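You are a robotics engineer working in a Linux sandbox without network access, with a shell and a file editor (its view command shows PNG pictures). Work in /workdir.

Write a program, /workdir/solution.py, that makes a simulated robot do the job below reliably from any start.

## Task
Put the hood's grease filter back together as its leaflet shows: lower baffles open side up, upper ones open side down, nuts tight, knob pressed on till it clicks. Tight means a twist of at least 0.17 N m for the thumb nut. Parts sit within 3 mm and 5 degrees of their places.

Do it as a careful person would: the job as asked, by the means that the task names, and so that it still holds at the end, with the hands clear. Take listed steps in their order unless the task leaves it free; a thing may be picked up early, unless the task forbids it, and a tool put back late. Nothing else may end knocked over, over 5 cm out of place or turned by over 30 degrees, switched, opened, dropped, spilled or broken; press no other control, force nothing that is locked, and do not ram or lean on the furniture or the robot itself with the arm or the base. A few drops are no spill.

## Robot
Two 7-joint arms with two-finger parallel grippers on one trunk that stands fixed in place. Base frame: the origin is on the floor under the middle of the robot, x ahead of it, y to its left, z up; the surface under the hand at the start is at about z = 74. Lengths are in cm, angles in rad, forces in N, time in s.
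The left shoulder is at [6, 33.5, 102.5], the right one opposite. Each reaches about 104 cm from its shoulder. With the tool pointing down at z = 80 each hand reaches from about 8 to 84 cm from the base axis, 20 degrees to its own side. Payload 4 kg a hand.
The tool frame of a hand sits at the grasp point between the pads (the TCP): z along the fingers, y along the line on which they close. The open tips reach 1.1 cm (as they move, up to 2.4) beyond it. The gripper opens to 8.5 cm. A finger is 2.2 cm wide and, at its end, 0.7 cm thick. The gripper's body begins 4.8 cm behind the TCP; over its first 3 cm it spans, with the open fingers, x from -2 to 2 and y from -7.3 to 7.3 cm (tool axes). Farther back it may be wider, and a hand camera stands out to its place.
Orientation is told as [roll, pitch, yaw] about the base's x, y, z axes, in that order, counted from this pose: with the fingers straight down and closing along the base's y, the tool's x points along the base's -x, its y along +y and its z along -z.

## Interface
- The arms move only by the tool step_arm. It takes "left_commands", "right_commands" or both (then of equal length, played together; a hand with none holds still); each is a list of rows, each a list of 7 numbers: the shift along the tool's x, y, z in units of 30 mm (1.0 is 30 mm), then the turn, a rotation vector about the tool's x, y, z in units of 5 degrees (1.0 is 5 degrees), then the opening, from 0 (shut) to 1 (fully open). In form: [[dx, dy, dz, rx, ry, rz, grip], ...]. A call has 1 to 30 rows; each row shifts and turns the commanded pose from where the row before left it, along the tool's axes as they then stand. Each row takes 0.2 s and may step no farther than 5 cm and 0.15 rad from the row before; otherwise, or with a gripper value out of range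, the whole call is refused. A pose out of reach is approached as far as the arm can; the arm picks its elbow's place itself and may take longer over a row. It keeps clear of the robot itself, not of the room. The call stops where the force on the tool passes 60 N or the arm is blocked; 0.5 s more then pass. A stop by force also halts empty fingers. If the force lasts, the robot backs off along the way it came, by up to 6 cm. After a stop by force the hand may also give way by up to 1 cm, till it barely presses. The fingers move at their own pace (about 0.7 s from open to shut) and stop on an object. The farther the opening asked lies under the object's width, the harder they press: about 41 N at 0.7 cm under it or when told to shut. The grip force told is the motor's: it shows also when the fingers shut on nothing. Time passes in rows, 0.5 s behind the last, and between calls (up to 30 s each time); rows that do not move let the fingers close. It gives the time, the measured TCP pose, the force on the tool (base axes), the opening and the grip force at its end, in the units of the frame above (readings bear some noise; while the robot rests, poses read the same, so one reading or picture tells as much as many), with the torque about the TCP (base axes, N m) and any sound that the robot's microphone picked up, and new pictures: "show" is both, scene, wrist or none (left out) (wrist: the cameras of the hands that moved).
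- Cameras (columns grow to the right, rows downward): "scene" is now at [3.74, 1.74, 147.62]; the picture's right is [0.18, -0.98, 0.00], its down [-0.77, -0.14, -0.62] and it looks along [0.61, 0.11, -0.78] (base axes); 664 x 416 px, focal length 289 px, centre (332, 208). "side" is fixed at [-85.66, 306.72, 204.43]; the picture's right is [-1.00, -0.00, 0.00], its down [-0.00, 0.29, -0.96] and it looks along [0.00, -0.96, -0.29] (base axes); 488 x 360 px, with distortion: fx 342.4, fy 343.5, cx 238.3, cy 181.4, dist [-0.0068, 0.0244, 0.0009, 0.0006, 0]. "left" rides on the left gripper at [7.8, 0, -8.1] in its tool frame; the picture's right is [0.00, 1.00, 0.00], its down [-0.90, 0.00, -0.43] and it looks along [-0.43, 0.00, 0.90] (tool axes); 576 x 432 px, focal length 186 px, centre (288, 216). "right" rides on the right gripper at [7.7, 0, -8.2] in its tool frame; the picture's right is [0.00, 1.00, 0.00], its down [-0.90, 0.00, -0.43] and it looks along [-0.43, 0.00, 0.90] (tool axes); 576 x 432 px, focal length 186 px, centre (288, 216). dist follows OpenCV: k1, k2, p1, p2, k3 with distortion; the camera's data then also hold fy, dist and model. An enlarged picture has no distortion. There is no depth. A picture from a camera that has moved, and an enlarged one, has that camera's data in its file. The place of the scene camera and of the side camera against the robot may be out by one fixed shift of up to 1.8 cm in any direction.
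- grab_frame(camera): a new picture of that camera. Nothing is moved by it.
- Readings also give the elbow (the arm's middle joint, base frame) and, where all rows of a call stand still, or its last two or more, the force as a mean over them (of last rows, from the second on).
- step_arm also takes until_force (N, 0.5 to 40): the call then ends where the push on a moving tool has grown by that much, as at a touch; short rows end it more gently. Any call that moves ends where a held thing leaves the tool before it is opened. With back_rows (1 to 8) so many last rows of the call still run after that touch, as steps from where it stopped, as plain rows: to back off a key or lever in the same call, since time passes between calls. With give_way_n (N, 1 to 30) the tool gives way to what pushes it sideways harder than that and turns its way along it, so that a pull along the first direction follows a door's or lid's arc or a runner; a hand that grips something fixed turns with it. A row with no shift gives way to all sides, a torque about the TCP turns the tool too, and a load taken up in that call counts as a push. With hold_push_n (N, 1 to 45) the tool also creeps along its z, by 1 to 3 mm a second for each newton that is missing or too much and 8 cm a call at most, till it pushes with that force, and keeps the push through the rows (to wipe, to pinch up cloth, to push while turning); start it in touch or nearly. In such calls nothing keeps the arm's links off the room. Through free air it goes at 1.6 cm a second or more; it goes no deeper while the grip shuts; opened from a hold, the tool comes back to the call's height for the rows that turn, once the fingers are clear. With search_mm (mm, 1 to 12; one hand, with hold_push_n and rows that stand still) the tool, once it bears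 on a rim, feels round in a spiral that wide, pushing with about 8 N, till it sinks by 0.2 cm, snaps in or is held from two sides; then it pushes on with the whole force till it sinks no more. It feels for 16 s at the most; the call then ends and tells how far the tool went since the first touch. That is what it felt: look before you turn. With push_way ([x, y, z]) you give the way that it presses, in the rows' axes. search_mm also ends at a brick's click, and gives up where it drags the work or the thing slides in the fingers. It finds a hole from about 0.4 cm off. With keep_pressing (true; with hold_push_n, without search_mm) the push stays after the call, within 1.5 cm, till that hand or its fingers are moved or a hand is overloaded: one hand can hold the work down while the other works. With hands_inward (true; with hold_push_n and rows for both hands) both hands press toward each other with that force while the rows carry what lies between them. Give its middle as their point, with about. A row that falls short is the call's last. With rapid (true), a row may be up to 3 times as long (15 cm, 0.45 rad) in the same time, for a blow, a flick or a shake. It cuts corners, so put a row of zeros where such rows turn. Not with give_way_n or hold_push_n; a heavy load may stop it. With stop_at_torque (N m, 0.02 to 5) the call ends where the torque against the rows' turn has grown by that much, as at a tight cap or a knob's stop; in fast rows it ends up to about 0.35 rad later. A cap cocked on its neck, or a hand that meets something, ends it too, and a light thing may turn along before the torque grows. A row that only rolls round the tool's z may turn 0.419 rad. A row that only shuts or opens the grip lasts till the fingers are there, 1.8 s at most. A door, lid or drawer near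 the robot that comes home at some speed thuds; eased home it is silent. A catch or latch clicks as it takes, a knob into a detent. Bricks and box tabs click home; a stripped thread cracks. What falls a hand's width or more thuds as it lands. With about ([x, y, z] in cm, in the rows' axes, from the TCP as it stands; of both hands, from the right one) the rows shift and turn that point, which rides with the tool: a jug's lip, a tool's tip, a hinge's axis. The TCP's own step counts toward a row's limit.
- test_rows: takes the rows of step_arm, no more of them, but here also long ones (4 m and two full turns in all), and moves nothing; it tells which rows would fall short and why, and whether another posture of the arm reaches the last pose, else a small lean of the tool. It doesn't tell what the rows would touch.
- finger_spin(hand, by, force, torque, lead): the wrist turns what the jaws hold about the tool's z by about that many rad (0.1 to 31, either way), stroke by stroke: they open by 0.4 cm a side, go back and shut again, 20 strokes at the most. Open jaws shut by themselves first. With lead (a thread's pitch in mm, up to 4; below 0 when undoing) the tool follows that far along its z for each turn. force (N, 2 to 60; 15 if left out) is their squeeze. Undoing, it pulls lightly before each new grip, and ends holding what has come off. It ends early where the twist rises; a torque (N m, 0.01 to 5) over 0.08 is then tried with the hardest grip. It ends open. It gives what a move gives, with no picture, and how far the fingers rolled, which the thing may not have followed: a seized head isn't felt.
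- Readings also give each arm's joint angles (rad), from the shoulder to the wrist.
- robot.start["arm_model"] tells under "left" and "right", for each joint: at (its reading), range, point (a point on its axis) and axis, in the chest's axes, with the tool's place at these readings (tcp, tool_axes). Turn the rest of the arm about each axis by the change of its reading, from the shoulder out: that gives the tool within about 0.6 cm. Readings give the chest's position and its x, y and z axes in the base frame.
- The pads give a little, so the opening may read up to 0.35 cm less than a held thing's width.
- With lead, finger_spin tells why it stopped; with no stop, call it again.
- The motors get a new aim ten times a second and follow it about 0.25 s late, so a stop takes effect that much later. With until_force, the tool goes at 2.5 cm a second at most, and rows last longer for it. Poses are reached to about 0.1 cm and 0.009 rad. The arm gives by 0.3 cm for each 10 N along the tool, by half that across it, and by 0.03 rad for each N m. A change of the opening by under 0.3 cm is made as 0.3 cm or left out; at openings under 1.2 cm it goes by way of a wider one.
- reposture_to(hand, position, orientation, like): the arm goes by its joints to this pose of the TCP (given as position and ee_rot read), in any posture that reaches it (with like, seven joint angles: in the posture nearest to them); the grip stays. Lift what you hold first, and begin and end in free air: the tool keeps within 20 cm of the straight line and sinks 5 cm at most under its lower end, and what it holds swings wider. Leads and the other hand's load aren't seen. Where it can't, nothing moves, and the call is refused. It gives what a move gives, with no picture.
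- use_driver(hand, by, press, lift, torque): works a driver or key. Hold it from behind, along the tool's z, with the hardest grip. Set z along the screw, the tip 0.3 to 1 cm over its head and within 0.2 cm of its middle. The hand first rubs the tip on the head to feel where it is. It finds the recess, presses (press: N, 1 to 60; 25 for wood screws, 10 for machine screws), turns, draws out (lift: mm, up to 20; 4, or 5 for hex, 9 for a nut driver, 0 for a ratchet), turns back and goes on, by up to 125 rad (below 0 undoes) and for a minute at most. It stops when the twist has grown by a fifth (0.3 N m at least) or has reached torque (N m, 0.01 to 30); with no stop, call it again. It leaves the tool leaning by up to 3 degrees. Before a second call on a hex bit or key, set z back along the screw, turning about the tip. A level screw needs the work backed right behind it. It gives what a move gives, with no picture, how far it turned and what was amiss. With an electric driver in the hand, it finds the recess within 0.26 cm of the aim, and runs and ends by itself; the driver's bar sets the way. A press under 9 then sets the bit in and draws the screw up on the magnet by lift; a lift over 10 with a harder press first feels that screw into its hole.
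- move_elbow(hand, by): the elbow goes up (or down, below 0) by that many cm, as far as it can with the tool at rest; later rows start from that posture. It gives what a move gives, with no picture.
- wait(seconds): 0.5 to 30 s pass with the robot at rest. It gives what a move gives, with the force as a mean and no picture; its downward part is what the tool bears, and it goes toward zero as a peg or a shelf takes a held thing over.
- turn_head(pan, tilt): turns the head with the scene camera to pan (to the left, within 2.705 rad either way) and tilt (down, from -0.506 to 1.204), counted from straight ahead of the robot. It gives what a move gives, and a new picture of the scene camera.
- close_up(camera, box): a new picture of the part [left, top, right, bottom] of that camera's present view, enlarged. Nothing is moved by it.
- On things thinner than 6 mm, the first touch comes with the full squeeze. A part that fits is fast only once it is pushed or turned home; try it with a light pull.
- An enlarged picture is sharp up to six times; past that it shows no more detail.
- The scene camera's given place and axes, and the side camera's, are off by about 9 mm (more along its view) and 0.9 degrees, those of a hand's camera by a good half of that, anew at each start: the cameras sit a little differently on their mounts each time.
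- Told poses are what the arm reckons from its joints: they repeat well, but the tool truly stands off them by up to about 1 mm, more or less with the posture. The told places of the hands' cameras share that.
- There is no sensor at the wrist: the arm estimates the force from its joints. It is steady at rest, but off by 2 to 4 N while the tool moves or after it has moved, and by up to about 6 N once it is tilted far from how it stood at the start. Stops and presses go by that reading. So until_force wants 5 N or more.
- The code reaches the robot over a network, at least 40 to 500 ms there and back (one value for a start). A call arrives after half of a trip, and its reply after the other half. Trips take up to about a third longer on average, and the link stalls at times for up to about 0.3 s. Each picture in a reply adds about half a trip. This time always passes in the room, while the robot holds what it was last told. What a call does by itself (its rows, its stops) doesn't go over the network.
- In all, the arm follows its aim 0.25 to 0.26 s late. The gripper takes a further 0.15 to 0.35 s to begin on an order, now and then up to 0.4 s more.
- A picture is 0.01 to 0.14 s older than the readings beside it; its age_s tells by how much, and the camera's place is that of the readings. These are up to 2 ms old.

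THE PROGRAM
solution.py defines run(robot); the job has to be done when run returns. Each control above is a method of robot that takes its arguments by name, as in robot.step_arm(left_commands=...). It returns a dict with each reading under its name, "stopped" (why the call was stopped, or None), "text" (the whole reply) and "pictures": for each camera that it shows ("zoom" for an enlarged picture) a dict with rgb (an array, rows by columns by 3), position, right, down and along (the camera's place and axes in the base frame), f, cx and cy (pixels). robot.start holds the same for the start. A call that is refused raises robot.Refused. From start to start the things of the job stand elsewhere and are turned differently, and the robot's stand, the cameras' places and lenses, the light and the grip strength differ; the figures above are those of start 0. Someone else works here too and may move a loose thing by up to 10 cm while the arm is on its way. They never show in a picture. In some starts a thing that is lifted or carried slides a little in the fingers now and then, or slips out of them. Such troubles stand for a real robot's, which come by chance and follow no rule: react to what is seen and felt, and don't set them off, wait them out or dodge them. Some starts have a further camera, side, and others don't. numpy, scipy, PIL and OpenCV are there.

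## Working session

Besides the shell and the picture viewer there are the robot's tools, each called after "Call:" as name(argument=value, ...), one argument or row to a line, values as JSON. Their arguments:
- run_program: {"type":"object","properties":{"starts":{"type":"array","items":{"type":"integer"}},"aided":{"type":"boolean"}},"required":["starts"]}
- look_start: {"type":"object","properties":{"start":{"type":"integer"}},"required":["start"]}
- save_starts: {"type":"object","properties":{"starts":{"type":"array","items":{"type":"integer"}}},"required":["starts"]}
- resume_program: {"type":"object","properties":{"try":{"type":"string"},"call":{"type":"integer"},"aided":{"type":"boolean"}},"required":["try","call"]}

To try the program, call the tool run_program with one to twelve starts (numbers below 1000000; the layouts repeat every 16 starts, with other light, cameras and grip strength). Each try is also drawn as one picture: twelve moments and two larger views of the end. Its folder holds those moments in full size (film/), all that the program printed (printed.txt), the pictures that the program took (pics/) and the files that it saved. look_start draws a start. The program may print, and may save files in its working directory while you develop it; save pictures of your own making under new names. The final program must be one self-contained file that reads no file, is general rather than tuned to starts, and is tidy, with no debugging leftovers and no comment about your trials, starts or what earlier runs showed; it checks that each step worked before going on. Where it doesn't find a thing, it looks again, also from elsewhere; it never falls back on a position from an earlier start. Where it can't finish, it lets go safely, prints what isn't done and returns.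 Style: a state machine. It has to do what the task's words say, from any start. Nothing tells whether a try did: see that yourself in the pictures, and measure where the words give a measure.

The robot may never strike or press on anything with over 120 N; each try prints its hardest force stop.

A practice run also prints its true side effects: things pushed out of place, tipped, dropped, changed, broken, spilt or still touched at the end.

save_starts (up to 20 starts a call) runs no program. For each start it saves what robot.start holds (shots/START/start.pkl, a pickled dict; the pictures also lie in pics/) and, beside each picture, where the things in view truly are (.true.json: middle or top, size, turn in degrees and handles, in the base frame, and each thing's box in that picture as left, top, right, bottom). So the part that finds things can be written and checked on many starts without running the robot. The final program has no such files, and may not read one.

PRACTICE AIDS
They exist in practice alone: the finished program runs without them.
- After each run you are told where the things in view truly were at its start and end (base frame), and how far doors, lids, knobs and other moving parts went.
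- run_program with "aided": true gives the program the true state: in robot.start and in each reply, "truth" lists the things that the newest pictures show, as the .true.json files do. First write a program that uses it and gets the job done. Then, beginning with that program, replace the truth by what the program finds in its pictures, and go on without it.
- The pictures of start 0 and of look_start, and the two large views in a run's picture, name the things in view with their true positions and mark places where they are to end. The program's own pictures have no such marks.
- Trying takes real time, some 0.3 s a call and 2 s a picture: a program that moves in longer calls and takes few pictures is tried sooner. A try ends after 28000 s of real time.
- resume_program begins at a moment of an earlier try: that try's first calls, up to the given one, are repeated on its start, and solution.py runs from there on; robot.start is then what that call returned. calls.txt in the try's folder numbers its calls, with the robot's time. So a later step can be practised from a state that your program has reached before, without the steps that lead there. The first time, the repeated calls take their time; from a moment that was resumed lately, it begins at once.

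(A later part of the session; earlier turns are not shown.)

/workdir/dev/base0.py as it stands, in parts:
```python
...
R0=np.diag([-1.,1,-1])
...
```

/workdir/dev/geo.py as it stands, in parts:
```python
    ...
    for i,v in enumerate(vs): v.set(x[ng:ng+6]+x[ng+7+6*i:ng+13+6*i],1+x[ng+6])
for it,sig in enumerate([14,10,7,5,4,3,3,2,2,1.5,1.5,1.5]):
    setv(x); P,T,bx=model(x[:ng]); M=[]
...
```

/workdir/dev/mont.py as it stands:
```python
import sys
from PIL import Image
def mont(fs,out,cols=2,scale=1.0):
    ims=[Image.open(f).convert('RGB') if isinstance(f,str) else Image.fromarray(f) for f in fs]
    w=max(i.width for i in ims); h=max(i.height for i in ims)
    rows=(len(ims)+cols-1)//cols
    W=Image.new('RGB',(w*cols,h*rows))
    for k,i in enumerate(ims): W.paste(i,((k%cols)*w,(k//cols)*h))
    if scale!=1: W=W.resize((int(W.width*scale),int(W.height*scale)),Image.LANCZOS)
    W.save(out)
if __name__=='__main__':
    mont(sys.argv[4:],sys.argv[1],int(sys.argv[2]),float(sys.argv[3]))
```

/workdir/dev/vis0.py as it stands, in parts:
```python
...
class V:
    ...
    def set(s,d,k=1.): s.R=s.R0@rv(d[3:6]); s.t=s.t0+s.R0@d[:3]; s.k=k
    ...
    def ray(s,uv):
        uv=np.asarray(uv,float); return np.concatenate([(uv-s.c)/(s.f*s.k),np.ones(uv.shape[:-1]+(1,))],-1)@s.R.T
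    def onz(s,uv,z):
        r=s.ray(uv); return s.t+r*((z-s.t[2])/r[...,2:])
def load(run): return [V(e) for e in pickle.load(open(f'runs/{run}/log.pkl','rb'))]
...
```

View /workdir/pics/a.png

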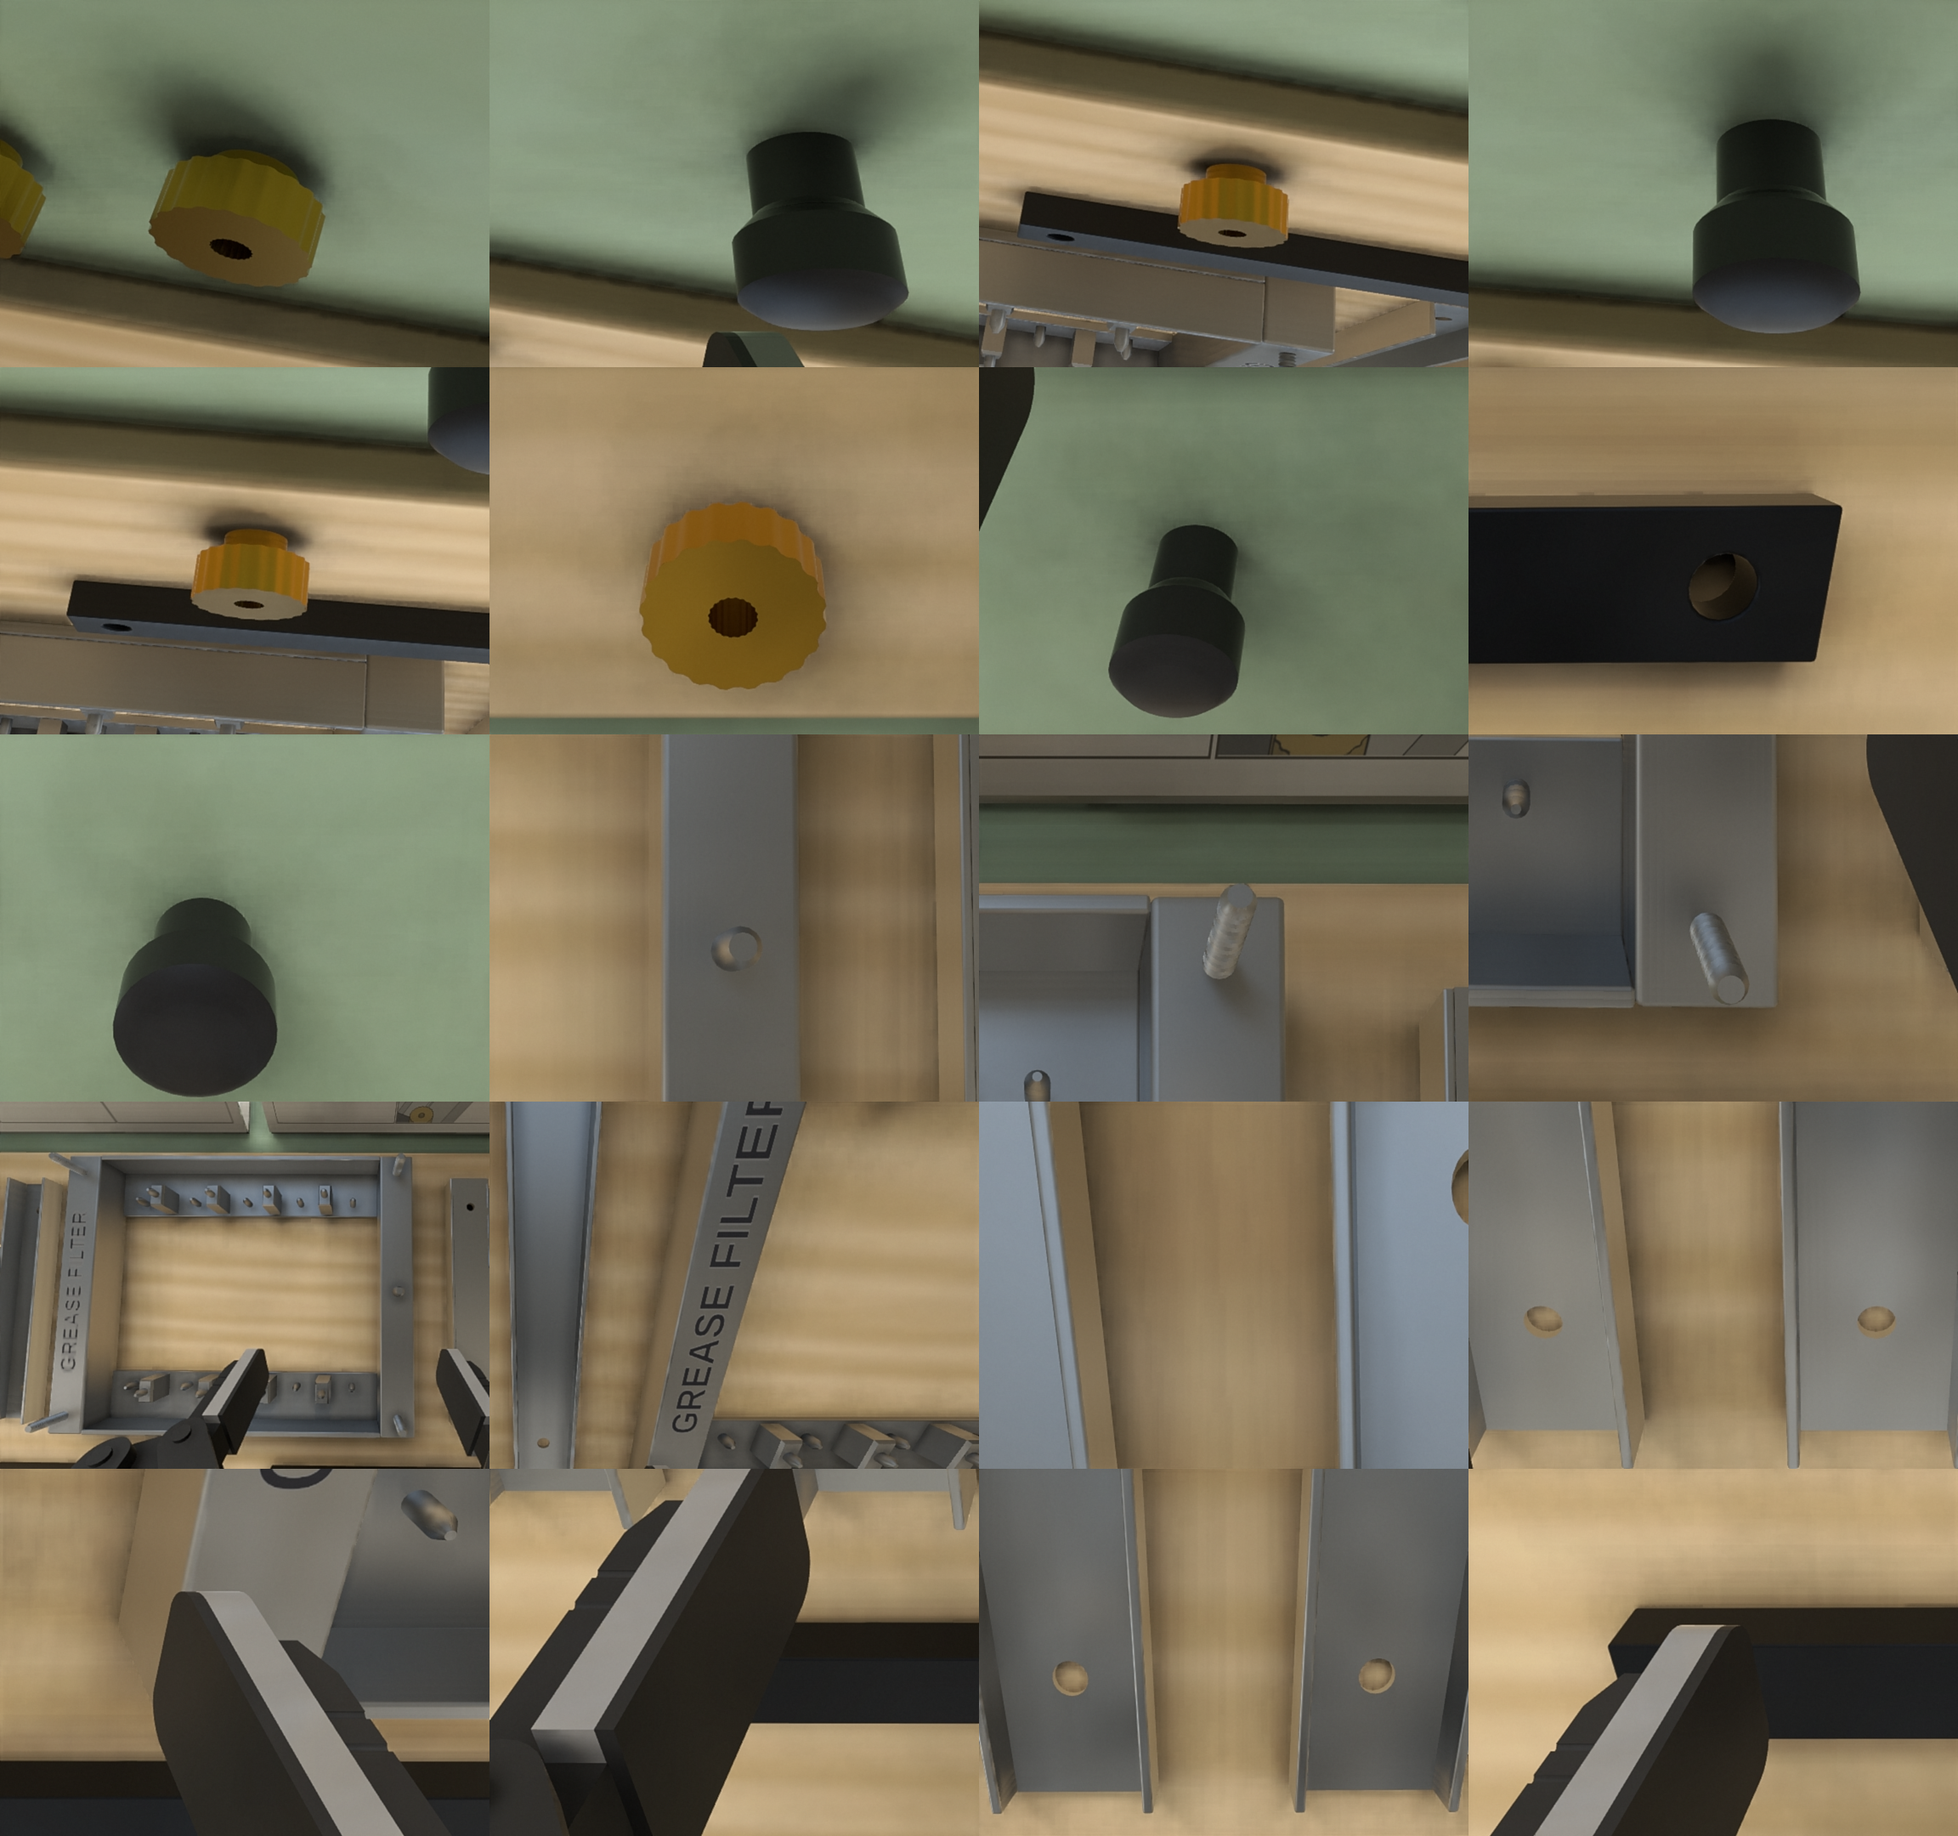

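```bash
cd /workdir && sed -i 's/G=dict(.*/G=dict(H=2.3,B=10.5,A=9.8,L=6.2,zl=0.45,p=4.2,pw=0.5,pa=7.2,pl=0.8,zp=1.9)/; s/\[14,10,7,5,4,3,3,2,2,1.5,1.5,1.5\]/[10,7,5,4,3,2,2,1.5,1.5]/' dev/geo.py && python3 dev/geo.py | grep -A1 '^1.5' | tail -3; cat > dev/meas.py <<'E'
import sys; sys.path.insert(0,'dev')
from vis0 import *
np.set_printoptions(precision=3,suppress=True)
D=np.array([.135,-.39,.17,-.0012,-.0063,-.0006])
cams=pickle.load(open('dev/geo_cams.pkl','rb'))
v5=[v for v in load('005_start3') if v.e['box'] is not None][:-1]
d=np.mean([np.r_[v.R0.T@(t-v.t0),Rot.from_matrix(v.R0.T@R).as_rotvec()] for v,(R,t,k) in zip(v5,cams)],0); print('D',d)
for v,(R,t,k) in zip(v5,cams): v.R,v.t,v.k=R,t,k
O=np.array([70.5,1.5,75.2])
def tri(obs):
    A=0;b=0
    for v,uv in obs:
        r=v.ray(uv); r/=np.linalg.norm(r); M=np.eye(3)-np.outer(r,r); A=A+M; b=b+M@v.t
    return np.linalg.solve(A,b)
a=lambda u,v:np.array([u,v-648])/1.5-.2
b=lambda u,v:np.array([u-864,v-648])/1.5-.2
def onplane(v,uv,ax,val):
    r=v.ray(uv); return v.t+r*(val+O[ax]-v.t[ax])/r[ax]-O
print('low tip far',[v5[8].onz(a(278,1002),75.2+z)-O for z in(1.1,1.3,1.5)],'near',onplane(v5[9],b(1162,837),0,-7.2),onplane(v5[9],b(1167,777),0,-6.95))
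print('post tip',onplane(v5[9],b(1312,920),0,-7.2),onplane(v5[9],b(1312,861),0,-6.95),v5[8].onz(a(449,978),78.1)-O)
print('pin dia',v5[8].onz(a(427,987),77.4)-v5[8].onz(a(472,987),77.4),'tip',v5[8].onz(a(441,978),78.1)-v5[8].onz(a(458,978),78.1))
print('stud',v5[9].onz(b(875,1133),79.2)-O)
v6=[v for v in load('006_start3') if v.e['box'] is not None]
for v in v6: v.set(d,1.002)
def c(u,v): 
    i=int(v//367.2)*4+int(u//489.6); return v6[i],np.array([u%489.6,v%367.2])/.85-.5
def z(u,v,zz): w,uv=c(u,v); return w.onz(uv,zz)-O
def dia(u1,v1,u2,v2,zz): return np.linalg.norm(z(u1,v1,zz)-z(u2,v2,zz))
print('studs',z(1239,897,79.2),z(1731,989,79.2),'dia',dia(1218,905,1257,905,79.1),'tip',dia(1718,989,1745,989,79.2))
print('knobpin',z(744,946,78.5),z(744,946,78.7),z(735,949,77.5),dia(712,949,762,949,78),dia(729,946,759,946,78.5))
print('bar hole',z(1724,586,76.1),dia(1689,586,1759,586,76.1),z(1841,507,76.1),z(1816,660,76.1))
print('baffle hole',z(1070,1678,75.35),z(1377,1675,75.35),dia(1053,1678,1088,1678,75.35),z(1543,1322,75.35),z(1876,1322,75.35),'end',z(1080,1791,75.35),'flange',z(997,1812,76.4),z(1148,1812,76.4),dia(1144,1810,1153,1810,76.4))
print('nut',z(733,617,76.6),dia(640,612,826,612,76.6),'hole',dia(709,617,757,617,76.6))
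w,uv=c(250,604); print('nut top',tri([c(250,604),c(733,617),c(1233,233)]))
def prof(w,uvs,ctr):
    for uv in uvs:
        r=w.ray(uv); s=np.dot(ctr-w.t[:2],r[:2])/np.dot(r[:2],r[:2]); P=w.t+s*r; print('   r',round(np.linalg.norm(P[:2]-ctr),3),'z',round(P[2],3))
ctr=tri([c(250,604),c(733,617)])[:2]
prof(c(250,604)[0],[c(*q)[1] for q in[(223,538),(287,541),(196,558),(310,563),(192,599),(308,606)]],ctr)
k=tri([c(1776,298),c(195,1032),c(1177,676)]); print('knob',k)
prof(c(1776,298)[0],[c(*q)[1] for q in[(1717,143),(1820,143),(1717,198),(1826,198),(1694,238),(1857,238),(1693,290),(1860,290)]],k[:2])
v=v6[12]; print('board far',z(1300,884,75.2),'leaflet',z(1300,803,74.0)); print('board near',z(700,718,75.2))
E
python3 dev/meas.py
```

```text
1.5 {'H': 2.268, 'B': 10.53, 'A': 9.78, 'L': 6.216, 'zl': 0.455, 'p': 4.211, 'pw': 0.481, 'pa': 7.198, 'pl': 0.782, 'zp': 1.903} [ 0.1116 -0.393   0.2224  0.0008 -0.0076 -0.0005  0.0006]
1.5 {'H': 2.27, 'B': 10.532, 'A': 9.78, 'L': 6.216, 'zl': 0.462, 'p': 4.211, 'pw': 0.483, 'pa': 7.198, 'pl': 0.781, 'zp': 1.905} [ 0.1096 -0.3905  0.2259  0.0009 -0.0075 -0.0005  0.0004]
[[-0.0019 -0.0016 -0.0131  0.0002 -0.0001  0.0006]
D [ 0.11  -0.39   0.226  0.001 -0.008 -0.001]
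low tip far [array([7.273, 8.457, 1.1  ]), array([7.238, 8.428, 1.3  ]), array([7.203, 8.399, 1.5  ])] near [-7.2    8.42   1.414] [-6.95   8.451  0.538]
post tip [-7.2    6.315  2.811] [-6.95   6.31   2.128] [7.199 6.324 2.9  ]
pin dia [0.003 0.518 0.   ] tip [0.001 0.185 0.   ]
stud [-8.988 11.596  4.   ]
studs [  8.821 -11.547   4.   ] [ -8.916 -11.589   4.   ] dia 0.6224789429813703 tip 0.4000011685824547
knobpin [ -0.03  -11.571   3.3  ] [ -0.045 -11.53    3.5  ] [ -0.006 -11.618   2.3  ] 0.8300588865010242 0.4822549595569019
bar hole [-14.289   3.393   0.9  ] 0.7965320567553494 [-13.419   2.224   0.9  ] [-15.178   2.195   0.9  ]
baffle hole [-7.752 23.172  0.15 ] [-7.735 17.492  0.15 ] 0.6516054947751909 [-7.801 23.18   0.15 ] [-7.794 17.526  0.15 ] end [-10.082  23.223   0.15 ] flange [-10.003  24.554   1.2  ] [-10.016  21.736   1.2  ] 0.16722719503081063
nut [-19.767   7.016   1.4  ] 2.4992635076865546 hole 0.6467938716806432
nut top [50.76   8.541 76.635]
   r 0.74 z 75.284
   r 0.691 z 75.217
   r 1.268 z 75.788
   r 1.245 z 75.669
   r 1.224 z 76.652
   r 1.275 z 76.585
knob [41.556 12.205 76.484]
   r 0.751 z 73.929
   r 0.821 z 74.002
   r 0.759 z 74.909
   r 0.839 z 74.963
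   r 1.099 z 75.593
   r 1.219 z 75.655
   r 1.108 z 76.406
   r 1.186 z 76.44
board far [ 11.852 -13.621   0.   ] leaflet [ 14.519 -13.966  -1.2  ]
board near [-22.924   7.61    0.   ]
```

```bash
cd /workdir && cat > dev/base1.py <<'E'
import numpy as np, pickle
from scipy.spatial.transform import Rotation as Rot
R0=np.diag([-1.,1,-1])
def rv(w): return Rot.from_rotvec(w).as_matrix()
def rpy(r=0,p=0,y=0): return Rot.from_euler('xyz',[r,p,y]).as_matrix()@R0
def ori(th,lean=0): return rv([0,0,th])@rv([0,-lean,0])@rpy(0,0,np.pi)
def pose(rep,h): return np.array(rep[h+'_position']),rpy(*rep[h+'_ee_rot'])
class Bot:
    def __init__(s,robot):
        s.r=robot; s.last=robot.start; s.g={h:robot.start[h+'_gripper_width']/8.53 for h in('left','right')}; s.log=[]
        s.cmd={h:pose(s.last,h) for h in s.g}
    def sync(s,h): s.cmd[h]=pose(s.last,h)
    def show(s,h,tag=''):
        L=s.last; q,Q=pose(L,h); p,R=s.cmd[h]
        print(tag,h,'at',q,'err',np.round(q-p,2),np.round(Rot.from_matrix(Q@R.T).as_rotvec(),3),'F',L[h+'_contact_force'],'T',L[h+'_wrist_torque'],'w',L[h+'_gripper_width'],L[h+'_grip_force'],'t',L['clock'],L['stopped'])
        for l in L['text'].split('\n'):
            if not l.startswith(('left_','right_','chest','head','clock','left joints','right joints')): print('      |',l)
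    def go(s,h,p1,R1=None,w=None,step=4.0,turn=0.12,n=None,**k):
        if w is not None: s.g[h]=w/8.53
        p,R=s.cmd[h]; p1=np.array(p1,float); R1=R if R1 is None else R1
        v=Rot.from_matrix(R.T@R1).as_rotvec()
        if n is None: n=int(max(1,np.ceil(np.linalg.norm(p1-p)/step),np.ceil(np.linalg.norm(v)/turn)))
        rows=[[*map(float,(R@rv(v*i/n)).T@(p1-p)/n/3),*map(float,np.degrees(v/n)/5),min(1.,s.g[h])] for i in range(n)]
        for i in range(0,len(rows),30):
            s.last=s.r.step_arm(**{h+'_commands':rows[i:i+30]},**k)
            if s.last['stopped']: break
        s.cmd[h]=(p1,R1); s.show(h,'go')
        if s.last['stopped'] or 'hold_push_n' in k: s.sync(h)
    def tip(s,h,P,R=None,**k):
        R=s.cmd[h][1] if R is None else R
        s.go(h,np.array(P)-2.4*R[:,2],R,**k)
    def grip(s,h,w): s.go(h,s.cmd[h][0],w=w)
    def snap(s,h,box=None,tag=''):
        r=s.r.grab_frame(camera=h) if box is None else s.r.close_up(camera=h,box=[int(b) for b in box])
        pic=r['pictures'][h if box is None else 'zoom']
        s.log.append(dict(tag=tag,hand=h,box=box,pic=pic,last={k:v for k,v in s.last.items() if k not in('pictures',)}))
        s.save(); return pic
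    def save(s): pickle.dump(s.log,open('log.pkl','wb'))
E
cat dev/base1.py > solution.py; cat >> solution.py <<'E'
def run(robot):
    b=Bot(robot); L='left'; Rr='right'; pi=np.pi
    for h in ('right','left'): b.last=robot.move_elbow(hand=h,by=15)
    b.go(Rr,[45,-28,100],ori(pi/2))
    b.tip(L,[56.2,16.5,84],ori(-pi/2,0.3),w=3.4)
    b.snap(L)
    b.tip(L,[56.2,16.5,75.65],step=1.5,until_force=8)
    b.grip(L,0.8); b.snap(L)
    b.tip(L,[56.2,16.5,81]); b.tip(L,[61.6,1.5,81]); b.tip(L,[61.6,1.5,80]); b.snap(L)
    b.tip(L,[61.6,1.5,77.7],step=0.3,until_force=6); b.snap(L)
    b.grip(L,2.6); b.tip(L,[61.6,1.5,84]); b.snap(L)
    b.tip(L,[50.76,8.53,82],ori(0),w=4)
    b.tip(L,[50.76,8.53,75.55],step=1.5,until_force=8)
    b.grip(L,1.5); b.snap(L,[216,200,360,308])
    b.tip(L,[50.76,8.53,81]); b.tip(L,[61.6,13.1,81]); b.tip(L,[61.6,13.1,80]); b.snap(L,[216,200,360,308])
    b.tip(L,[61.6,13.1,78.8],step=0.15,until_force=6); b.snap(L,[216,200,360,308])
    for i in range(3):
        b.last=robot.finger_spin(hand=L,by=31,force=15,torque=0.22,lead=1.0); b.show(L,'spin'); print(b.last.keys()); b.sync(L); b.g[L]=b.last['left_gripper_width']/8.53
        b.snap(L)
    p=b.cmd[L][0]
    b.go(L,p+[0,0,6]); b.tip(L,[55,25,90],ori(0)); b.snap(L)
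    b.tip(Rr,[41.56,12.2,83],ori(pi/2),w=4)
    b.tip(Rr,[41.56,12.2,75.2],step=1.5,until_force=8)
    b.grip(Rr,1.2); b.snap(Rr,[216,200,360,308])
    b.tip(Rr,[41.56,12.2,83]); b.tip(Rr,[70.5,-10.1,83],ori(0)); b.tip(Rr,[70.5,-10.1,80]); b.snap(Rr,[216,200,360,308])
    b.tip(Rr,[70.5,-10.1,78.2],step=0.15,until_force=8); b.snap(Rr,[216,200,360,308])
    b.tip(Rr,[70.5,-10.1,77.8],step=0.1,until_force=30); b.snap(Rr,[216,200,360,308])
    b.grip(Rr,3.5); b.tip(Rr,[70.5,-10.1,84]); b.snap(Rr,[216,160,360,268])
E
```

```text
(no output)
```

Call:
run_program(
  starts=[3],
)

```text
start 3: the program ran to its end; ended at 97 s after 51 calls; force stops 0; side effects: none; picture: runs/007_start3/film.png
truly, at the start (base frame, cm): filter frame middle [70.5, 1.5, 77.2], turned -90.0 degrees; baffle middle [70.0, 19.0, 75.8], turned -90.0 degrees; baffle middle [70.0, 24.6, 75.8], turned -90.0 degrees; baffle middle [70.0, 30.2, 75.8], turned -90.0 degrees; baffle middle [70.0, 35.8, 75.8], turned -90.0 degrees; baffle middle [60.6, 44.7, 75.8], turned 114.0 degrees; baffle middle [70.0, -16.0, 75.8], turned 90.0 degrees; baffle middle [70.0, -21.8, 75.8], turned 90.0 degrees; baffle middle [70.0, -27.6, 75.8], turned 90.0 degrees; baffle middle [70.0, -33.4, 75.8], turned 90.0 degrees; clamp bar middle [56.2, 16.5, 75.6], turned -90.0 degrees; clamp bar middle [56.2, -13.5, 75.6], turned -90.0 degrees; thumb nut middle [50.8, 8.5, 75.9], turned -90.0 degrees; thumb nut middle [43.6, -4.8, 74.7], turned -29.0 degrees; thumb nut middle [42.8, -0.1, 74.7], turned 74.0 degrees; thumb nut middle [52.4, -15.9, 75.9], turned 78.0 degrees
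truly, at the end (base frame, cm): filter frame middle [70.4, 2.0, 77.2], turned -92.0 degrees; baffle middle [70.0, 19.0, 75.8], turned -90.0 degrees; baffle middle [70.0, 24.6, 75.8], turned -90.0 degrees; baffle middle [70.0, 30.2, 75.8], turned -90.0 degrees; baffle middle [70.0, 35.8, 75.8], turned -90.0 degrees; baffle middle [60.6, 44.7, 75.8], turned 114.0 degrees; baffle middle [70.0, -16.0, 75.8], turned 90.0 degrees; baffle middle [70.0, -21.8, 75.8], turned 90.0 degrees; baffle middle [70.0, -27.6, 75.8], turned 90.0 degrees; baffle middle [70.0, -33.4, 75.8], turned 90.0 degrees; clamp bar middle [56.1, 16.5, 75.6], turned -90.0 degrees; clamp bar middle [56.2, -13.5, 75.6], turned -90.0 degrees; thumb nut middle [62.3, 9.9, 76.9], turned 52.0 degrees; thumb nut middle [43.6, -4.8, 74.7], turned -29.0 degrees; thumb nut middle [42.8, -0.1, 74.7], turned 74.0 degrees; thumb nut middle [52.4, -15.9, 75.9], turned 78.0 degrees
, 'left_ee_rot', 'left_contact_force', 'left_mean force', 'left_wrist_torque', 'left_gripper_width', 'left_grip_force', 'left_joint angles', 'left_elbow', 'right_position', 'right_ee_rot', 'right_contact_force', 'right_mean force', 'right_wrist_torque', 'right_gripper_width', 'right_grip_force', 'right_joint angles', 'right_elbow', 'chest position', 'chest axes', 'head pan, tilt', 'fingers rolled', 'strokes', 'pictures'])
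go left at [61.62 13.37 87.66] err [0.01 0.07 0.03] [ 0.001 -0.003 -0.   ] F [-0.9, 0.3, -0.5] T [-0.21, -0.04, -0.04] w 0.0 18.5 t 69.4 None
go left at [54.94 25.08 92.45] err [-0.06  0.08  0.05] [-0.    -0.005 -0.002] F [0.3, -0.6, -0.5] T [0.04, -0.07, 0.15] w 0.0 18.3 t 71.0 None
go right at [41.55 12.01 85.4 ] err [-0.01 -0.19  0.  ] [-0.002  0.004  0.002] F [-0.1, 1.1, -1.0] T [-0.18, -0.01, -0.23] w 3.99 0.1 t 74.8 None
go right at [41.47 12.05 77.49] err [-0.09 -0.15 -0.11] [-0.002  0.004  0.002] F [1.4, 0.5, 0.0] T [0.01, 0.13, -0.2] w 3.99 0.0 t 79.3 None
go right at [41.48 12.05 77.49] err [-0.08 -0.15 -0.11] [-0.002  0.004  0.002] F [1.3, 0.5, 0.1] T [0.01, 0.13, -0.19] w 2.29 21.7 t 80.8 None
go right at [41.4  12.06 85.34] err [-0.16 -0.14 -0.06] [-0.004  0.003  0.004] F [1.6, -0.7, -0.6] T [0.12, 0.17, -0.11] w 2.29 21.2 t 82.0 None
go right at [ 70.48 -10.13  85.45] err [-0.02 -0.03  0.05] [-0.005 -0.     0.006] F [0.8, 1.9, -0.9] T [-0.25, -0.07, -0.19] w 2.29 21.5 t 85.8 None
go right at [ 70.49 -10.11  82.59] err [-0.01 -0.01  0.19] [-0.004 -0.003  0.006] F [0.4, -0.2, -0.5] T [0.1, -0.08, -0.36] w 2.29 21.0 t 86.7 None
go right at [ 70.45 -10.18  81.92] err [-0.05 -0.08  1.32] [-0.005  0.002  0.005] F [-0.3, 0.3, 1.0] T [0.04, 0.01, -0.3] w 2.29 21.2 t 89.0 stopped in row 7 (right hand): the force on the tool changed by as much as was asked; the commanded pose now lies on the row's line, as far along as the tool got
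      | stopped in row 7 (right hand): the force on the tool changed by as much as was asked; the commanded pose now lies on the row's line, as far along as the tool got
go right at [ 71.03 -10.15  81.56] err [ 0.53 -0.06  1.36] [ 0.003 -0.019 -0.001] F [2.4, -1.8, 15.1] T [-0.12, -0.14, -0.35] w 2.25 21.2 t 93.4 None
go right at [ 71.08 -10.13  81.52] err [ 0.58 -0.04  1.32] [ 0.001 -0.018 -0.001] F [-0.6, 1.1, -1.2] T [-0.11, -0.11, -0.35] w 3.53 0.1 t 95.3 None
go right at [70.35 -9.98 86.32] err [-0.15  0.11 -0.08] [-0.002 -0.002 -0.001] F [-2.2, 2.0, -0.9] T [-0.2, -0.37, -0.09] w 3.53 0.2 t 96.3 None
```

```bash
cd /workdir && head -c 5500 runs/007_start3/printed.txt | cut -c1-400; fs=($(ls runs/007_start3/pics/*.png | grep -v 000_)); python3 dev/mont.py pics/a.png 5 0.62 ${fs[@]}
```

```text
go right at [ 44.98 -28.   100.04] err [-0.02  0.    0.04] [-0.004  0.004 -0.   ] F [2.0, 1.0, 1.4] T [-0.08, 0.23, -0.19] w 8.53 0.0 t 8.2 None
go left at [56.23 17.24 86.28] err [ 0.03  0.03 -0.01] [ 0.003  0.004 -0.001] F [0.1, -0.6, -0.6] T [0.14, 0.06, 0.1] w 3.44 0.1 t 11.6 None
go left at [56.19 17.23 77.9 ] err [-0.01  0.02 -0.04] [ 0.003  0.002 -0.004] F [0.7, 0.7, -0.5] T [-0.25, 0.23, -0.05] w 3.44 0.1 t 15.8 None
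go left at [56.18 17.23 77.92] err [-0.02  0.02 -0.02] [ 0.003  0.002 -0.004] F [0.8, 0.5, 0.2] T [-0.08, 0.24, -0.06] w 1.81 19.4 t 17.2 None
go left at [56.17 17.19 83.35] err [-0.03 -0.02  0.06] [ 0.003  0.002 -0.004] F [0.2, 0.3, -1.3] T [0.01, 0.07, 0.13] w 0.88 0.0 t 18.6 stopped in row 2 (left hand): the held thing left the tool; the commanded pose is now the measured one
      | stopped in row 2 (left hand): the held thing left the tool; the commanded pose is now the measured one
go left at [61.64  2.19 83.25] err [ 0.03 -0.01 -0.04] [ 0.006  0.002 -0.001] F [0.7, 0.6, -0.3] T [-0.02, 0.08, -0.08] w 0.88 0.1 t 20.1 None
go left at [61.65  2.19 82.27] err [ 0.04 -0.01 -0.02] [ 0.001 -0.     0.   ] F [0.2, 0.2, 0.7] T [0.05, 0.08, -0.08] w 0.88 0.0 t 20.9 None
go left at [61.67  2.2  80.02] err [ 0.06 -0.    0.03] [ 0.001 -0.002  0.001] F [1.2, 0.0, -0.1] T [-0.01, -0.11, -0.01] w 0.84 0.1 t 23.3 None
go left at [61.62  2.17 80.01] err [ 0.01 -0.03  0.02] [ 0.001 -0.     0.   ] F [0.1, -0.2, 0.2] T [-0.04, 0.0, -0.02] w 2.65 0.2 t 24.8 None
go left at [61.61  2.2  86.23] err [ 0.   -0.   -0.06] [ 0.002 -0.002  0.001] F [0.0, -0.6, -0.1] T [0.11, 0.01, 0.03] w 2.65 0.0 t 25.8 None
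go left at [50.76  8.55 84.41] err [0.   0.02 0.01] [-0.    -0.002 -0.   ] F [0.1, -0.9, 0.4] T [-0.04, -0.03, 0.31] w 4.03 0.3 t 29.4 None
go left at [50.77  8.54 77.97] err [0.01 0.01 0.02] [-0.    -0.002 -0.   ] F [-0.3, -1.6, 0.3] T [0.16, 0.05, 0.27] w 4.03 0.1 t 32.6 None
go left at [50.77  8.54 77.96] err [0.01 0.01 0.01] [-0.    -0.002 -0.   ] F [-0.2, -1.6, 0.2] T [0.18, 0.03, 0.28] w 2.48 21.8 t 34.1 None
go left at [50.74  8.5  83.4 ] err [-0.02 -0.03  0.  ] [ 0.002 -0.    -0.   ] F [-0.1, -0.3, -1.1] T [0.22, -0.14, 0.14] w 2.48 22.0 t 35.3 None
go left at [61.61 13.08 83.42] err [ 0.01 -0.02  0.02] [ 0.002 -0.002 -0.   ] F [-1.0, -0.1, -0.5] T [-0.08, -0.04, 0.08] w 2.48 22.2 t 36.7 None
go left at [61.62 13.13 82.35] err [ 0.02  0.03 -0.05] [ 0.002 -0.002 -0.   ] F [-0.7, -0.9, 0.0] T [-0.03, 0.17, 0.09] w 2.48 22.0 t 37.5 None
go left at [61.63 13.1  81.97] err [0.03 0.   0.77] [-0.    -0.002 -0.   ] F [-0.9, -0.5, 0.1] T [-0.05, 0.02, 0.04] w 2.48 22.0 t 39.9 stopped in row 8 (left hand): the force on the tool changed by as much as was asked; the commanded pose now lies on the row's line, as far along as the tool got
      | stopped in row 8 (left hand): the force on the tool changed by as much as was asked; the commanded pose now lies on the row's line, as far along as the tool got
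spin left at [61.61 13.3  81.63] err [-0.02  0.2  -0.34] [-0.003  0.005 -0.528] F [-0.2, -0.1, -0.2] T [-0.05, -0.24, 0.09] w 0.0 19.0 t 63.5 the grip shut on nothing
      | fingers rolled: 3.665
      | strokes: 2
      | stopped: the grip shut on nothing
dict_keys(['stopped', 'text', 'clock', 'left_position', 'left_ee_rot', 'left_contact_force', 'left_mean force', 'left_wrist_torque', 'left_gripper_width', 'left_grip_force', 'left_joint angles', 'left_elbow', 'right_position', 'right_ee_rot', 'right_contact_force', 'right_mean force', 'right_wrist_torque', 'right_gripper_width', 'right_grip_force', 'right_joint angles', 'right_elbow', 'chest posit
spin left at [61.61 13.3  81.63] err [0. 0. 0.] [0. 0. 0.] F [-0.1, -0.2, -0.2] T [-0.1, -0.26, 0.07] w 0.0 18.9 t 65.8 the jaws are shut, and hold nothing
      | fingers rolled: 0.0
      | strokes: 0
      | stopped: the jaws are shut, and hold nothing
dict_keys(['stopped', 'text', 'clock', 'left_position', 'left_ee_rot', 'left_contact_force', 'left_mean force', 'left_wrist_torque', 'left_gripper_width', 'left_grip_force', 'left_joint angles', 'left_elbow', 'right_position', 'right_ee_rot', 'right_contact_force', 'right_mean force', 'right_wrist_torque', 'right_gripper_width', 'right_grip_force', 'right_joint angles', 'right_elbow', 'chest posit
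spin left at [61.61 13.3  81.63] err [0. 0. 0.] [0. 0. 0.] F [-0.2, -0.2, -0.3] T [-0.04, -0.27, 0.07] w 0.0 18.5 t 68.2 the jaws are shut, and hold nothing
      | fingers rolled: 0.0
      | strokes: 0
      | stopped: the jaws are shut, and hold nothing
dict_keys(['stopped', 'text', 'clock', 'left_position', 'left_ee_rot', 'left_contact_force', 'left_mean force', 'left_wrist_torque', 'left_gripper_width', 'left_grip_force', 'left_joint angles', 'left_elbow', 'right_position', 'right_ee_rot', 'right_contact_force', 'right_mean force', 'right_wrist_torque', 'right_gripper_width', 'right_grip_force', 'right_joint angles', 'right_elbow', 'chest posit
go left at [61.62 13.37 87.66] err [0.01 0.07 0.03] [ 0.001 -0.003 -0.   ] F [-0.9, 0.3, -0.5] T [-0.21, -0.04, -0.04] w 0.0 18.5 t 69.4 None
go left at [54.94 25.08 92.45] err [-0.06  0.08  0.05] [-0.    -0.005 -0.002] F [0.3, -0.6, -0.5] T [0.04, -0.07, 0.15] w 0.0 18.3 t 71.0 None
go right at [41.55 12.01 85.4 ] err [-0.01 -0.19  
```

View /workdir/pics/a.png

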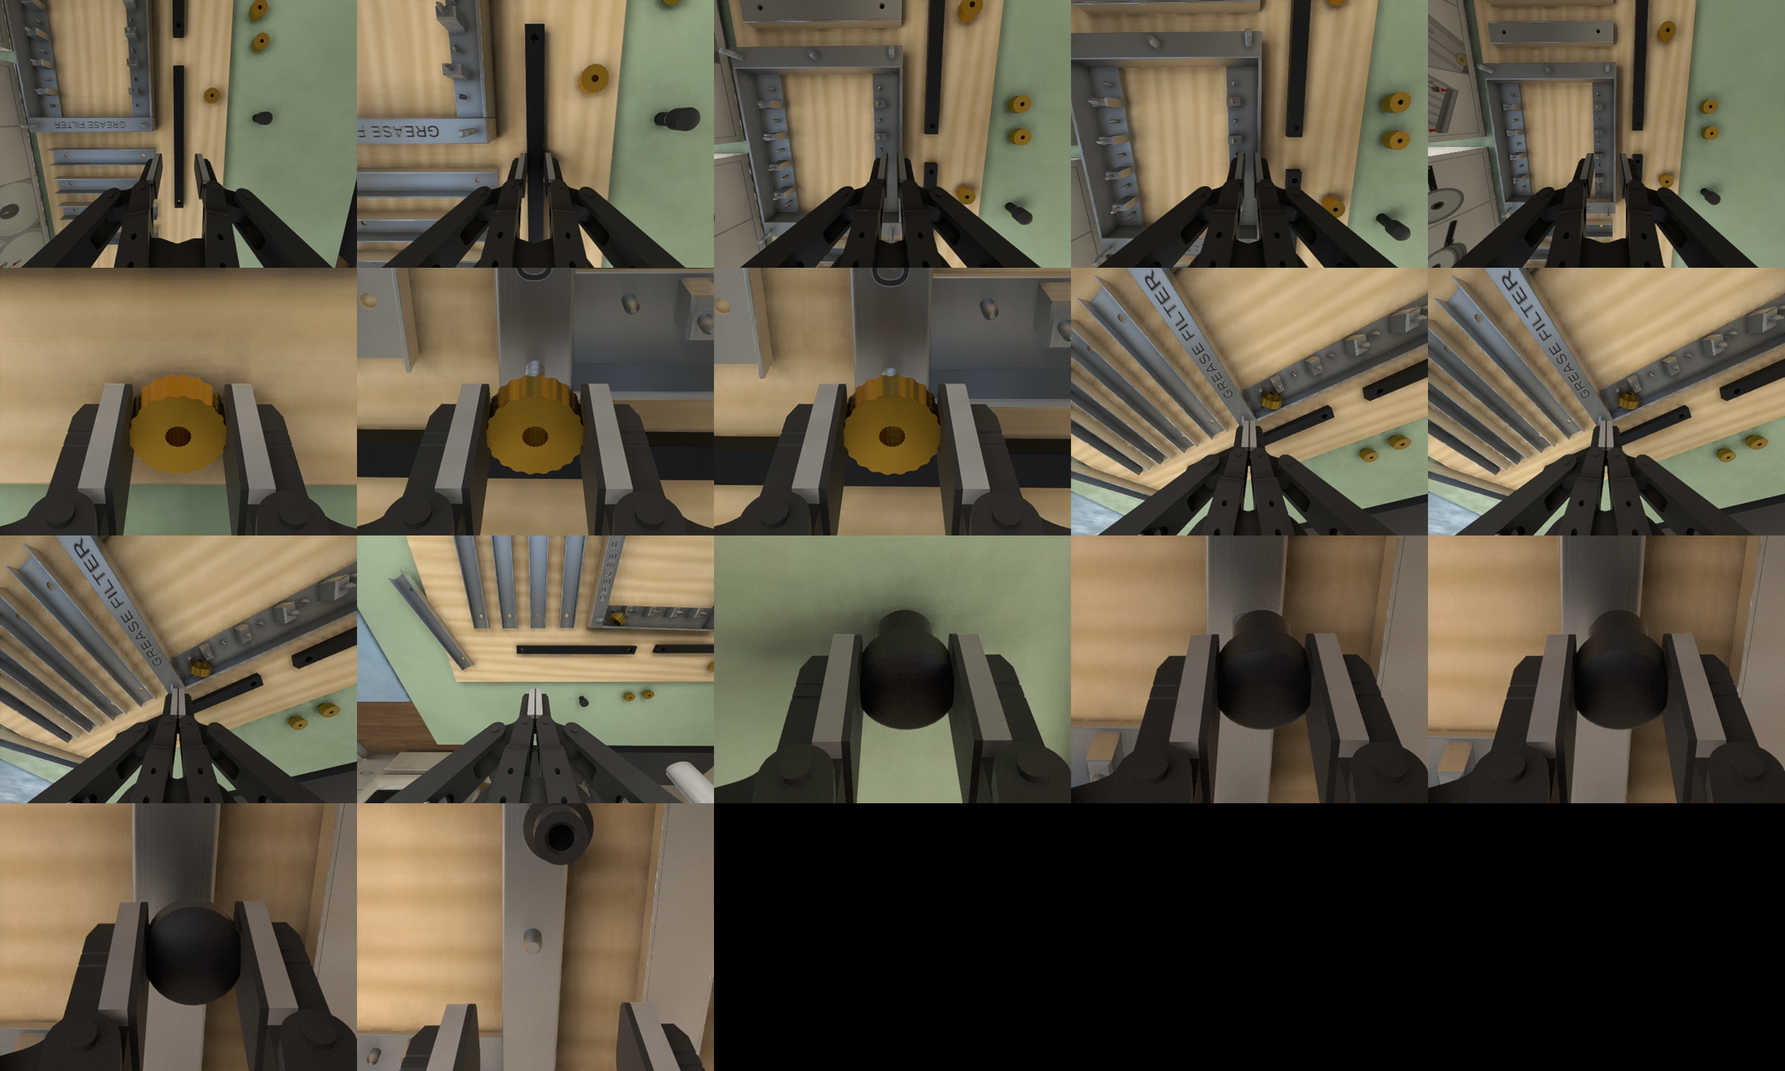

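```bash
cd /workdir && cat dev/base1.py > solution.py; cat >> solution.py <<'E'
def run(robot):
    b=Bot(robot); L='left'; Rr='right'; pi=np.pi
    for h in ('right','left'): b.last=robot.move_elbow(hand=h,by=15)
    b.go(Rr,[45,-28,100],ori(pi/2))
    b.tip(L,[56.2,16.5,84],ori(-pi/2,0.3),w=3.4)
    b.tip(L,[56.2,16.5,75.55],step=1.5,until_force=8)
    b.grip(L,0.0); b.snap(L)
    b.tip(L,[56.2,16.5,81],step=1); b.tip(L,[61.6,1.5,81],step=2); b.tip(L,[61.6,1.5,80]); b.snap(L)
    b.tip(L,[61.6,1.5,77.7],step=0.3,until_force=6); b.snap(L)
    b.grip(L,2.6); b.tip(L,[61.6,1.5,84]); b.snap(L)
    b.tip(L,[50.76,8.53,82],ori(0),w=4)
    b.tip(L,[50.76,8.53,75.55],step=1.5,until_force=8)
    b.grip(L,1.5); b.snap(L,[216,200,360,308])
    b.tip(L,[50.76,8.53,81]); b.tip(L,[61.6,13.1,81],ori(2.2)); b.tip(L,[61.6,13.1,80]); b.snap(L,[216,200,360,308])
    b.tip(L,[61.6,13.1,78.8],step=0.15,until_force=6); b.snap(L,[216,200,360,308])
    print(b.last['left_joint angles'])
    for i in range(7):
        b.last=robot.step_arm(left_commands=[[0,0,0,0,0,1.6,b.g[L]]]*5,hold_push_n=5); b.show(L,'roll'); b.sync(L)
    b.snap(L,[216,200,360,308])
    p=b.cmd[L][0]
    b.go(L,p+[0,0,0.5],step=0.1,until_force=5)
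    b.snap(L,[216,200,360,308])
E
```

```text
(no output)
```

Call:
run_program(
  starts=[3],
)

```text
start 3: the program ran to its end; ended at 58 s after 36 calls; force stops 0; side effects: gf nut0 is still touched; picture: runs/008_start3/film.png
truly, at the start (base frame, cm): filter frame middle [70.5, 1.5, 77.2], turned -90.0 degrees; baffle middle [70.0, 19.0, 75.8], turned -90.0 degrees; baffle middle [70.0, 24.6, 75.8], turned -90.0 degrees; baffle middle [70.0, 30.2, 75.8], turned -90.0 degrees; baffle middle [70.0, 35.8, 75.8], turned -90.0 degrees; baffle middle [60.6, 44.7, 75.8], turned 114.0 degrees; baffle middle [70.0, -16.0, 75.8], turned 90.0 degrees; baffle middle [70.0, -21.8, 75.8], turned 90.0 degrees; baffle middle [70.0, -27.6, 75.8], turned 90.0 degrees; baffle middle [70.0, -33.4, 75.8], turned 90.0 degrees; clamp bar middle [56.2, 16.5, 75.6], turned -90.0 degrees; clamp bar middle [56.2, -13.5, 75.6], turned -90.0 degrees; thumb nut middle [50.8, 8.5, 75.9], turned -90.0 degrees; thumb nut middle [43.6, -4.8, 74.7], turned -29.0 degrees; thumb nut middle [42.8, -0.1, 74.7], turned 74.0 degrees; thumb nut middle [52.4, -15.9, 75.9], turned 78.0 degrees
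truly, at the end (base frame, cm): filter frame middle [70.4, 1.6, 77.2], turned -90.0 degrees; baffle middle [70.0, 19.0, 75.8], turned -90.0 degrees; baffle middle [70.0, 24.6, 75.8], turned -90.0 degrees; baffle middle [70.0, 30.2, 75.8], turned -90.0 degrees; baffle middle [70.0, 35.8, 75.8], turned -90.0 degrees; baffle middle [60.6, 44.7, 75.8], turned 114.0 degrees; baffle middle [70.0, -16.0, 75.8], turned 90.0 degrees; baffle middle [70.0, -21.8, 75.8], turned 90.0 degrees; baffle middle [70.0, -27.6, 75.8], turned 90.0 degrees; baffle middle [70.0, -33.4, 75.8], turned 90.0 degrees; clamp bar middle [61.5, 1.5, 77.9], turned -89.0 degrees; clamp bar middle [56.2, -13.5, 75.6], turned -90.0 degrees; thumb nut middle [61.5, 13.1, 79.6], turned 118.0 degrees; thumb nut middle [43.6, -4.8, 74.7], turned -29.0 degrees; thumb nut middle [42.8, -0.1, 74.7], turned 74.0 degrees; thumb nut middle [52.4, -15.9, 75.9], turned 78.0 degrees
 at [50.61  8.57 84.45] err [-0.15  0.04  0.05] [-0.002 -0.     0.002] F [0.2, -0.4, -0.3] T [0.11, 0.16, 0.22] w 4.03 0.0 t 30.7 None
go left at [50.73  8.54 77.98] err [-0.03  0.01  0.03] [0. 0. 0.] F [-0.6, -0.7, 0.4] T [0.21, 0.06, 0.31] w 4.03 0.1 t 33.9 None
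go left at [50.71  8.55 77.93] err [-0.05  0.02 -0.02] [0. 0. 0.] F [-0.7, -0.6, 0.3] T [0.2, 0.08, 0.3] w 2.48 19.7 t 35.4 None
go left at [50.7   8.56 83.47] err [-0.06  0.03  0.07] [0. 0. 0.] F [-1.1, -0.3, -0.9] T [-0.07, -0.03, 0.08] w 2.48 19.9 t 36.6 None
go left at [61.54 13.12 83.38] err [-0.06  0.02 -0.02] [-0.003  0.    -0.004] F [-0.5, -0.3, -0.7] T [-0.08, -0.02, -0.07] w 2.48 19.9 t 41.1 None
go left at [61.55 13.13 82.39] err [-0.05  0.03 -0.01] [-0.005  0.001 -0.006] F [0.2, -0.1, -0.4] T [-0.07, 0.01, 0.13] w 2.48 20.0 t 42.0 None
go left at [61.59 13.08 81.69] err [-0.01 -0.02  0.49] [-0.004 -0.    -0.006] F [-0.2, -0.2, -0.3] T [0.02, -0.24, 0.09] w 2.48 19.4 t 44.3 stopped in row 8 (left hand): the force on the tool changed by as much as was asked; the commanded pose now lies on the row's line, as far along as the tool got
      | stopped in row 8 (left hand): the force on the tool changed by as much as was asked; the commanded pose now lies on the row's line, as far along as the tool got
[0.836, 1.114, 1.138, 1.279, -0.997, 1.335, -1.922]
roll left at [61.56 13.07 81.68] err [-0.03 -0.01 -0.01] [ 0.001 -0.001 -0.689] F [-1.2, 0.7, 4.3] T [-0.14, 0.24, 0.14] w 2.48 19.6 t 46.2 None
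roll left at [61.53 13.07 81.66] err [-0.03  0.   -0.02] [ 0.001 -0.002 -0.702] F [-2.6, 0.5, 5.1] T [-0.05, 0.02, 0.09] w 2.48 19.7 t 47.9 None
roll left at [61.51 13.1  81.64] err [-0.02  0.03 -0.02] [ 0.001 -0.002 -0.698] F [-2.0, 0.4, 4.6] T [0.04, 0.14, 0.1] w 2.48 20.0 t 49.5 None
roll left at [61.51 13.14 81.62] err [ 0.    0.04 -0.02] [-0.    -0.001 -0.701] F [-3.3, -0.8, 5.3] T [0.26, -0.2, 0.09] w 2.48 19.9 t 51.2 None
roll left at [61.55 13.15 81.61] err [ 0.04  0.01 -0.01] [ 0.005  0.001 -0.692] F [-2.8, 1.4, 3.6] T [0.1, 0.03, -0.02] w 2.48 19.7 t 52.9 None
roll left at [61.59 13.14 81.59] err [ 0.04 -0.01 -0.02] [ 0.002  0.004 -0.699] F [-0.8, 0.5, 3.7] T [0.05, -0.13, 0.14] w 2.48 19.3 t 54.6 None
roll left at [61.6  13.13 81.57] err [ 0.01 -0.01 -0.02] [ 0.001 -0.004 -0.702] F [-1.1, 0.2, 5.4] T [0.04, -0.03, -0.02] w 2.48 20.3 t 56.3 None
go left at [61.47 13.1  81.59] err [-0.13 -0.03 -0.48] [-0.002  0.004  0.002] F [-0.8, -1.1, -3.6] T [0.05, -0.19, -0.08] w 2.48 19.6 t 58.1 None
```

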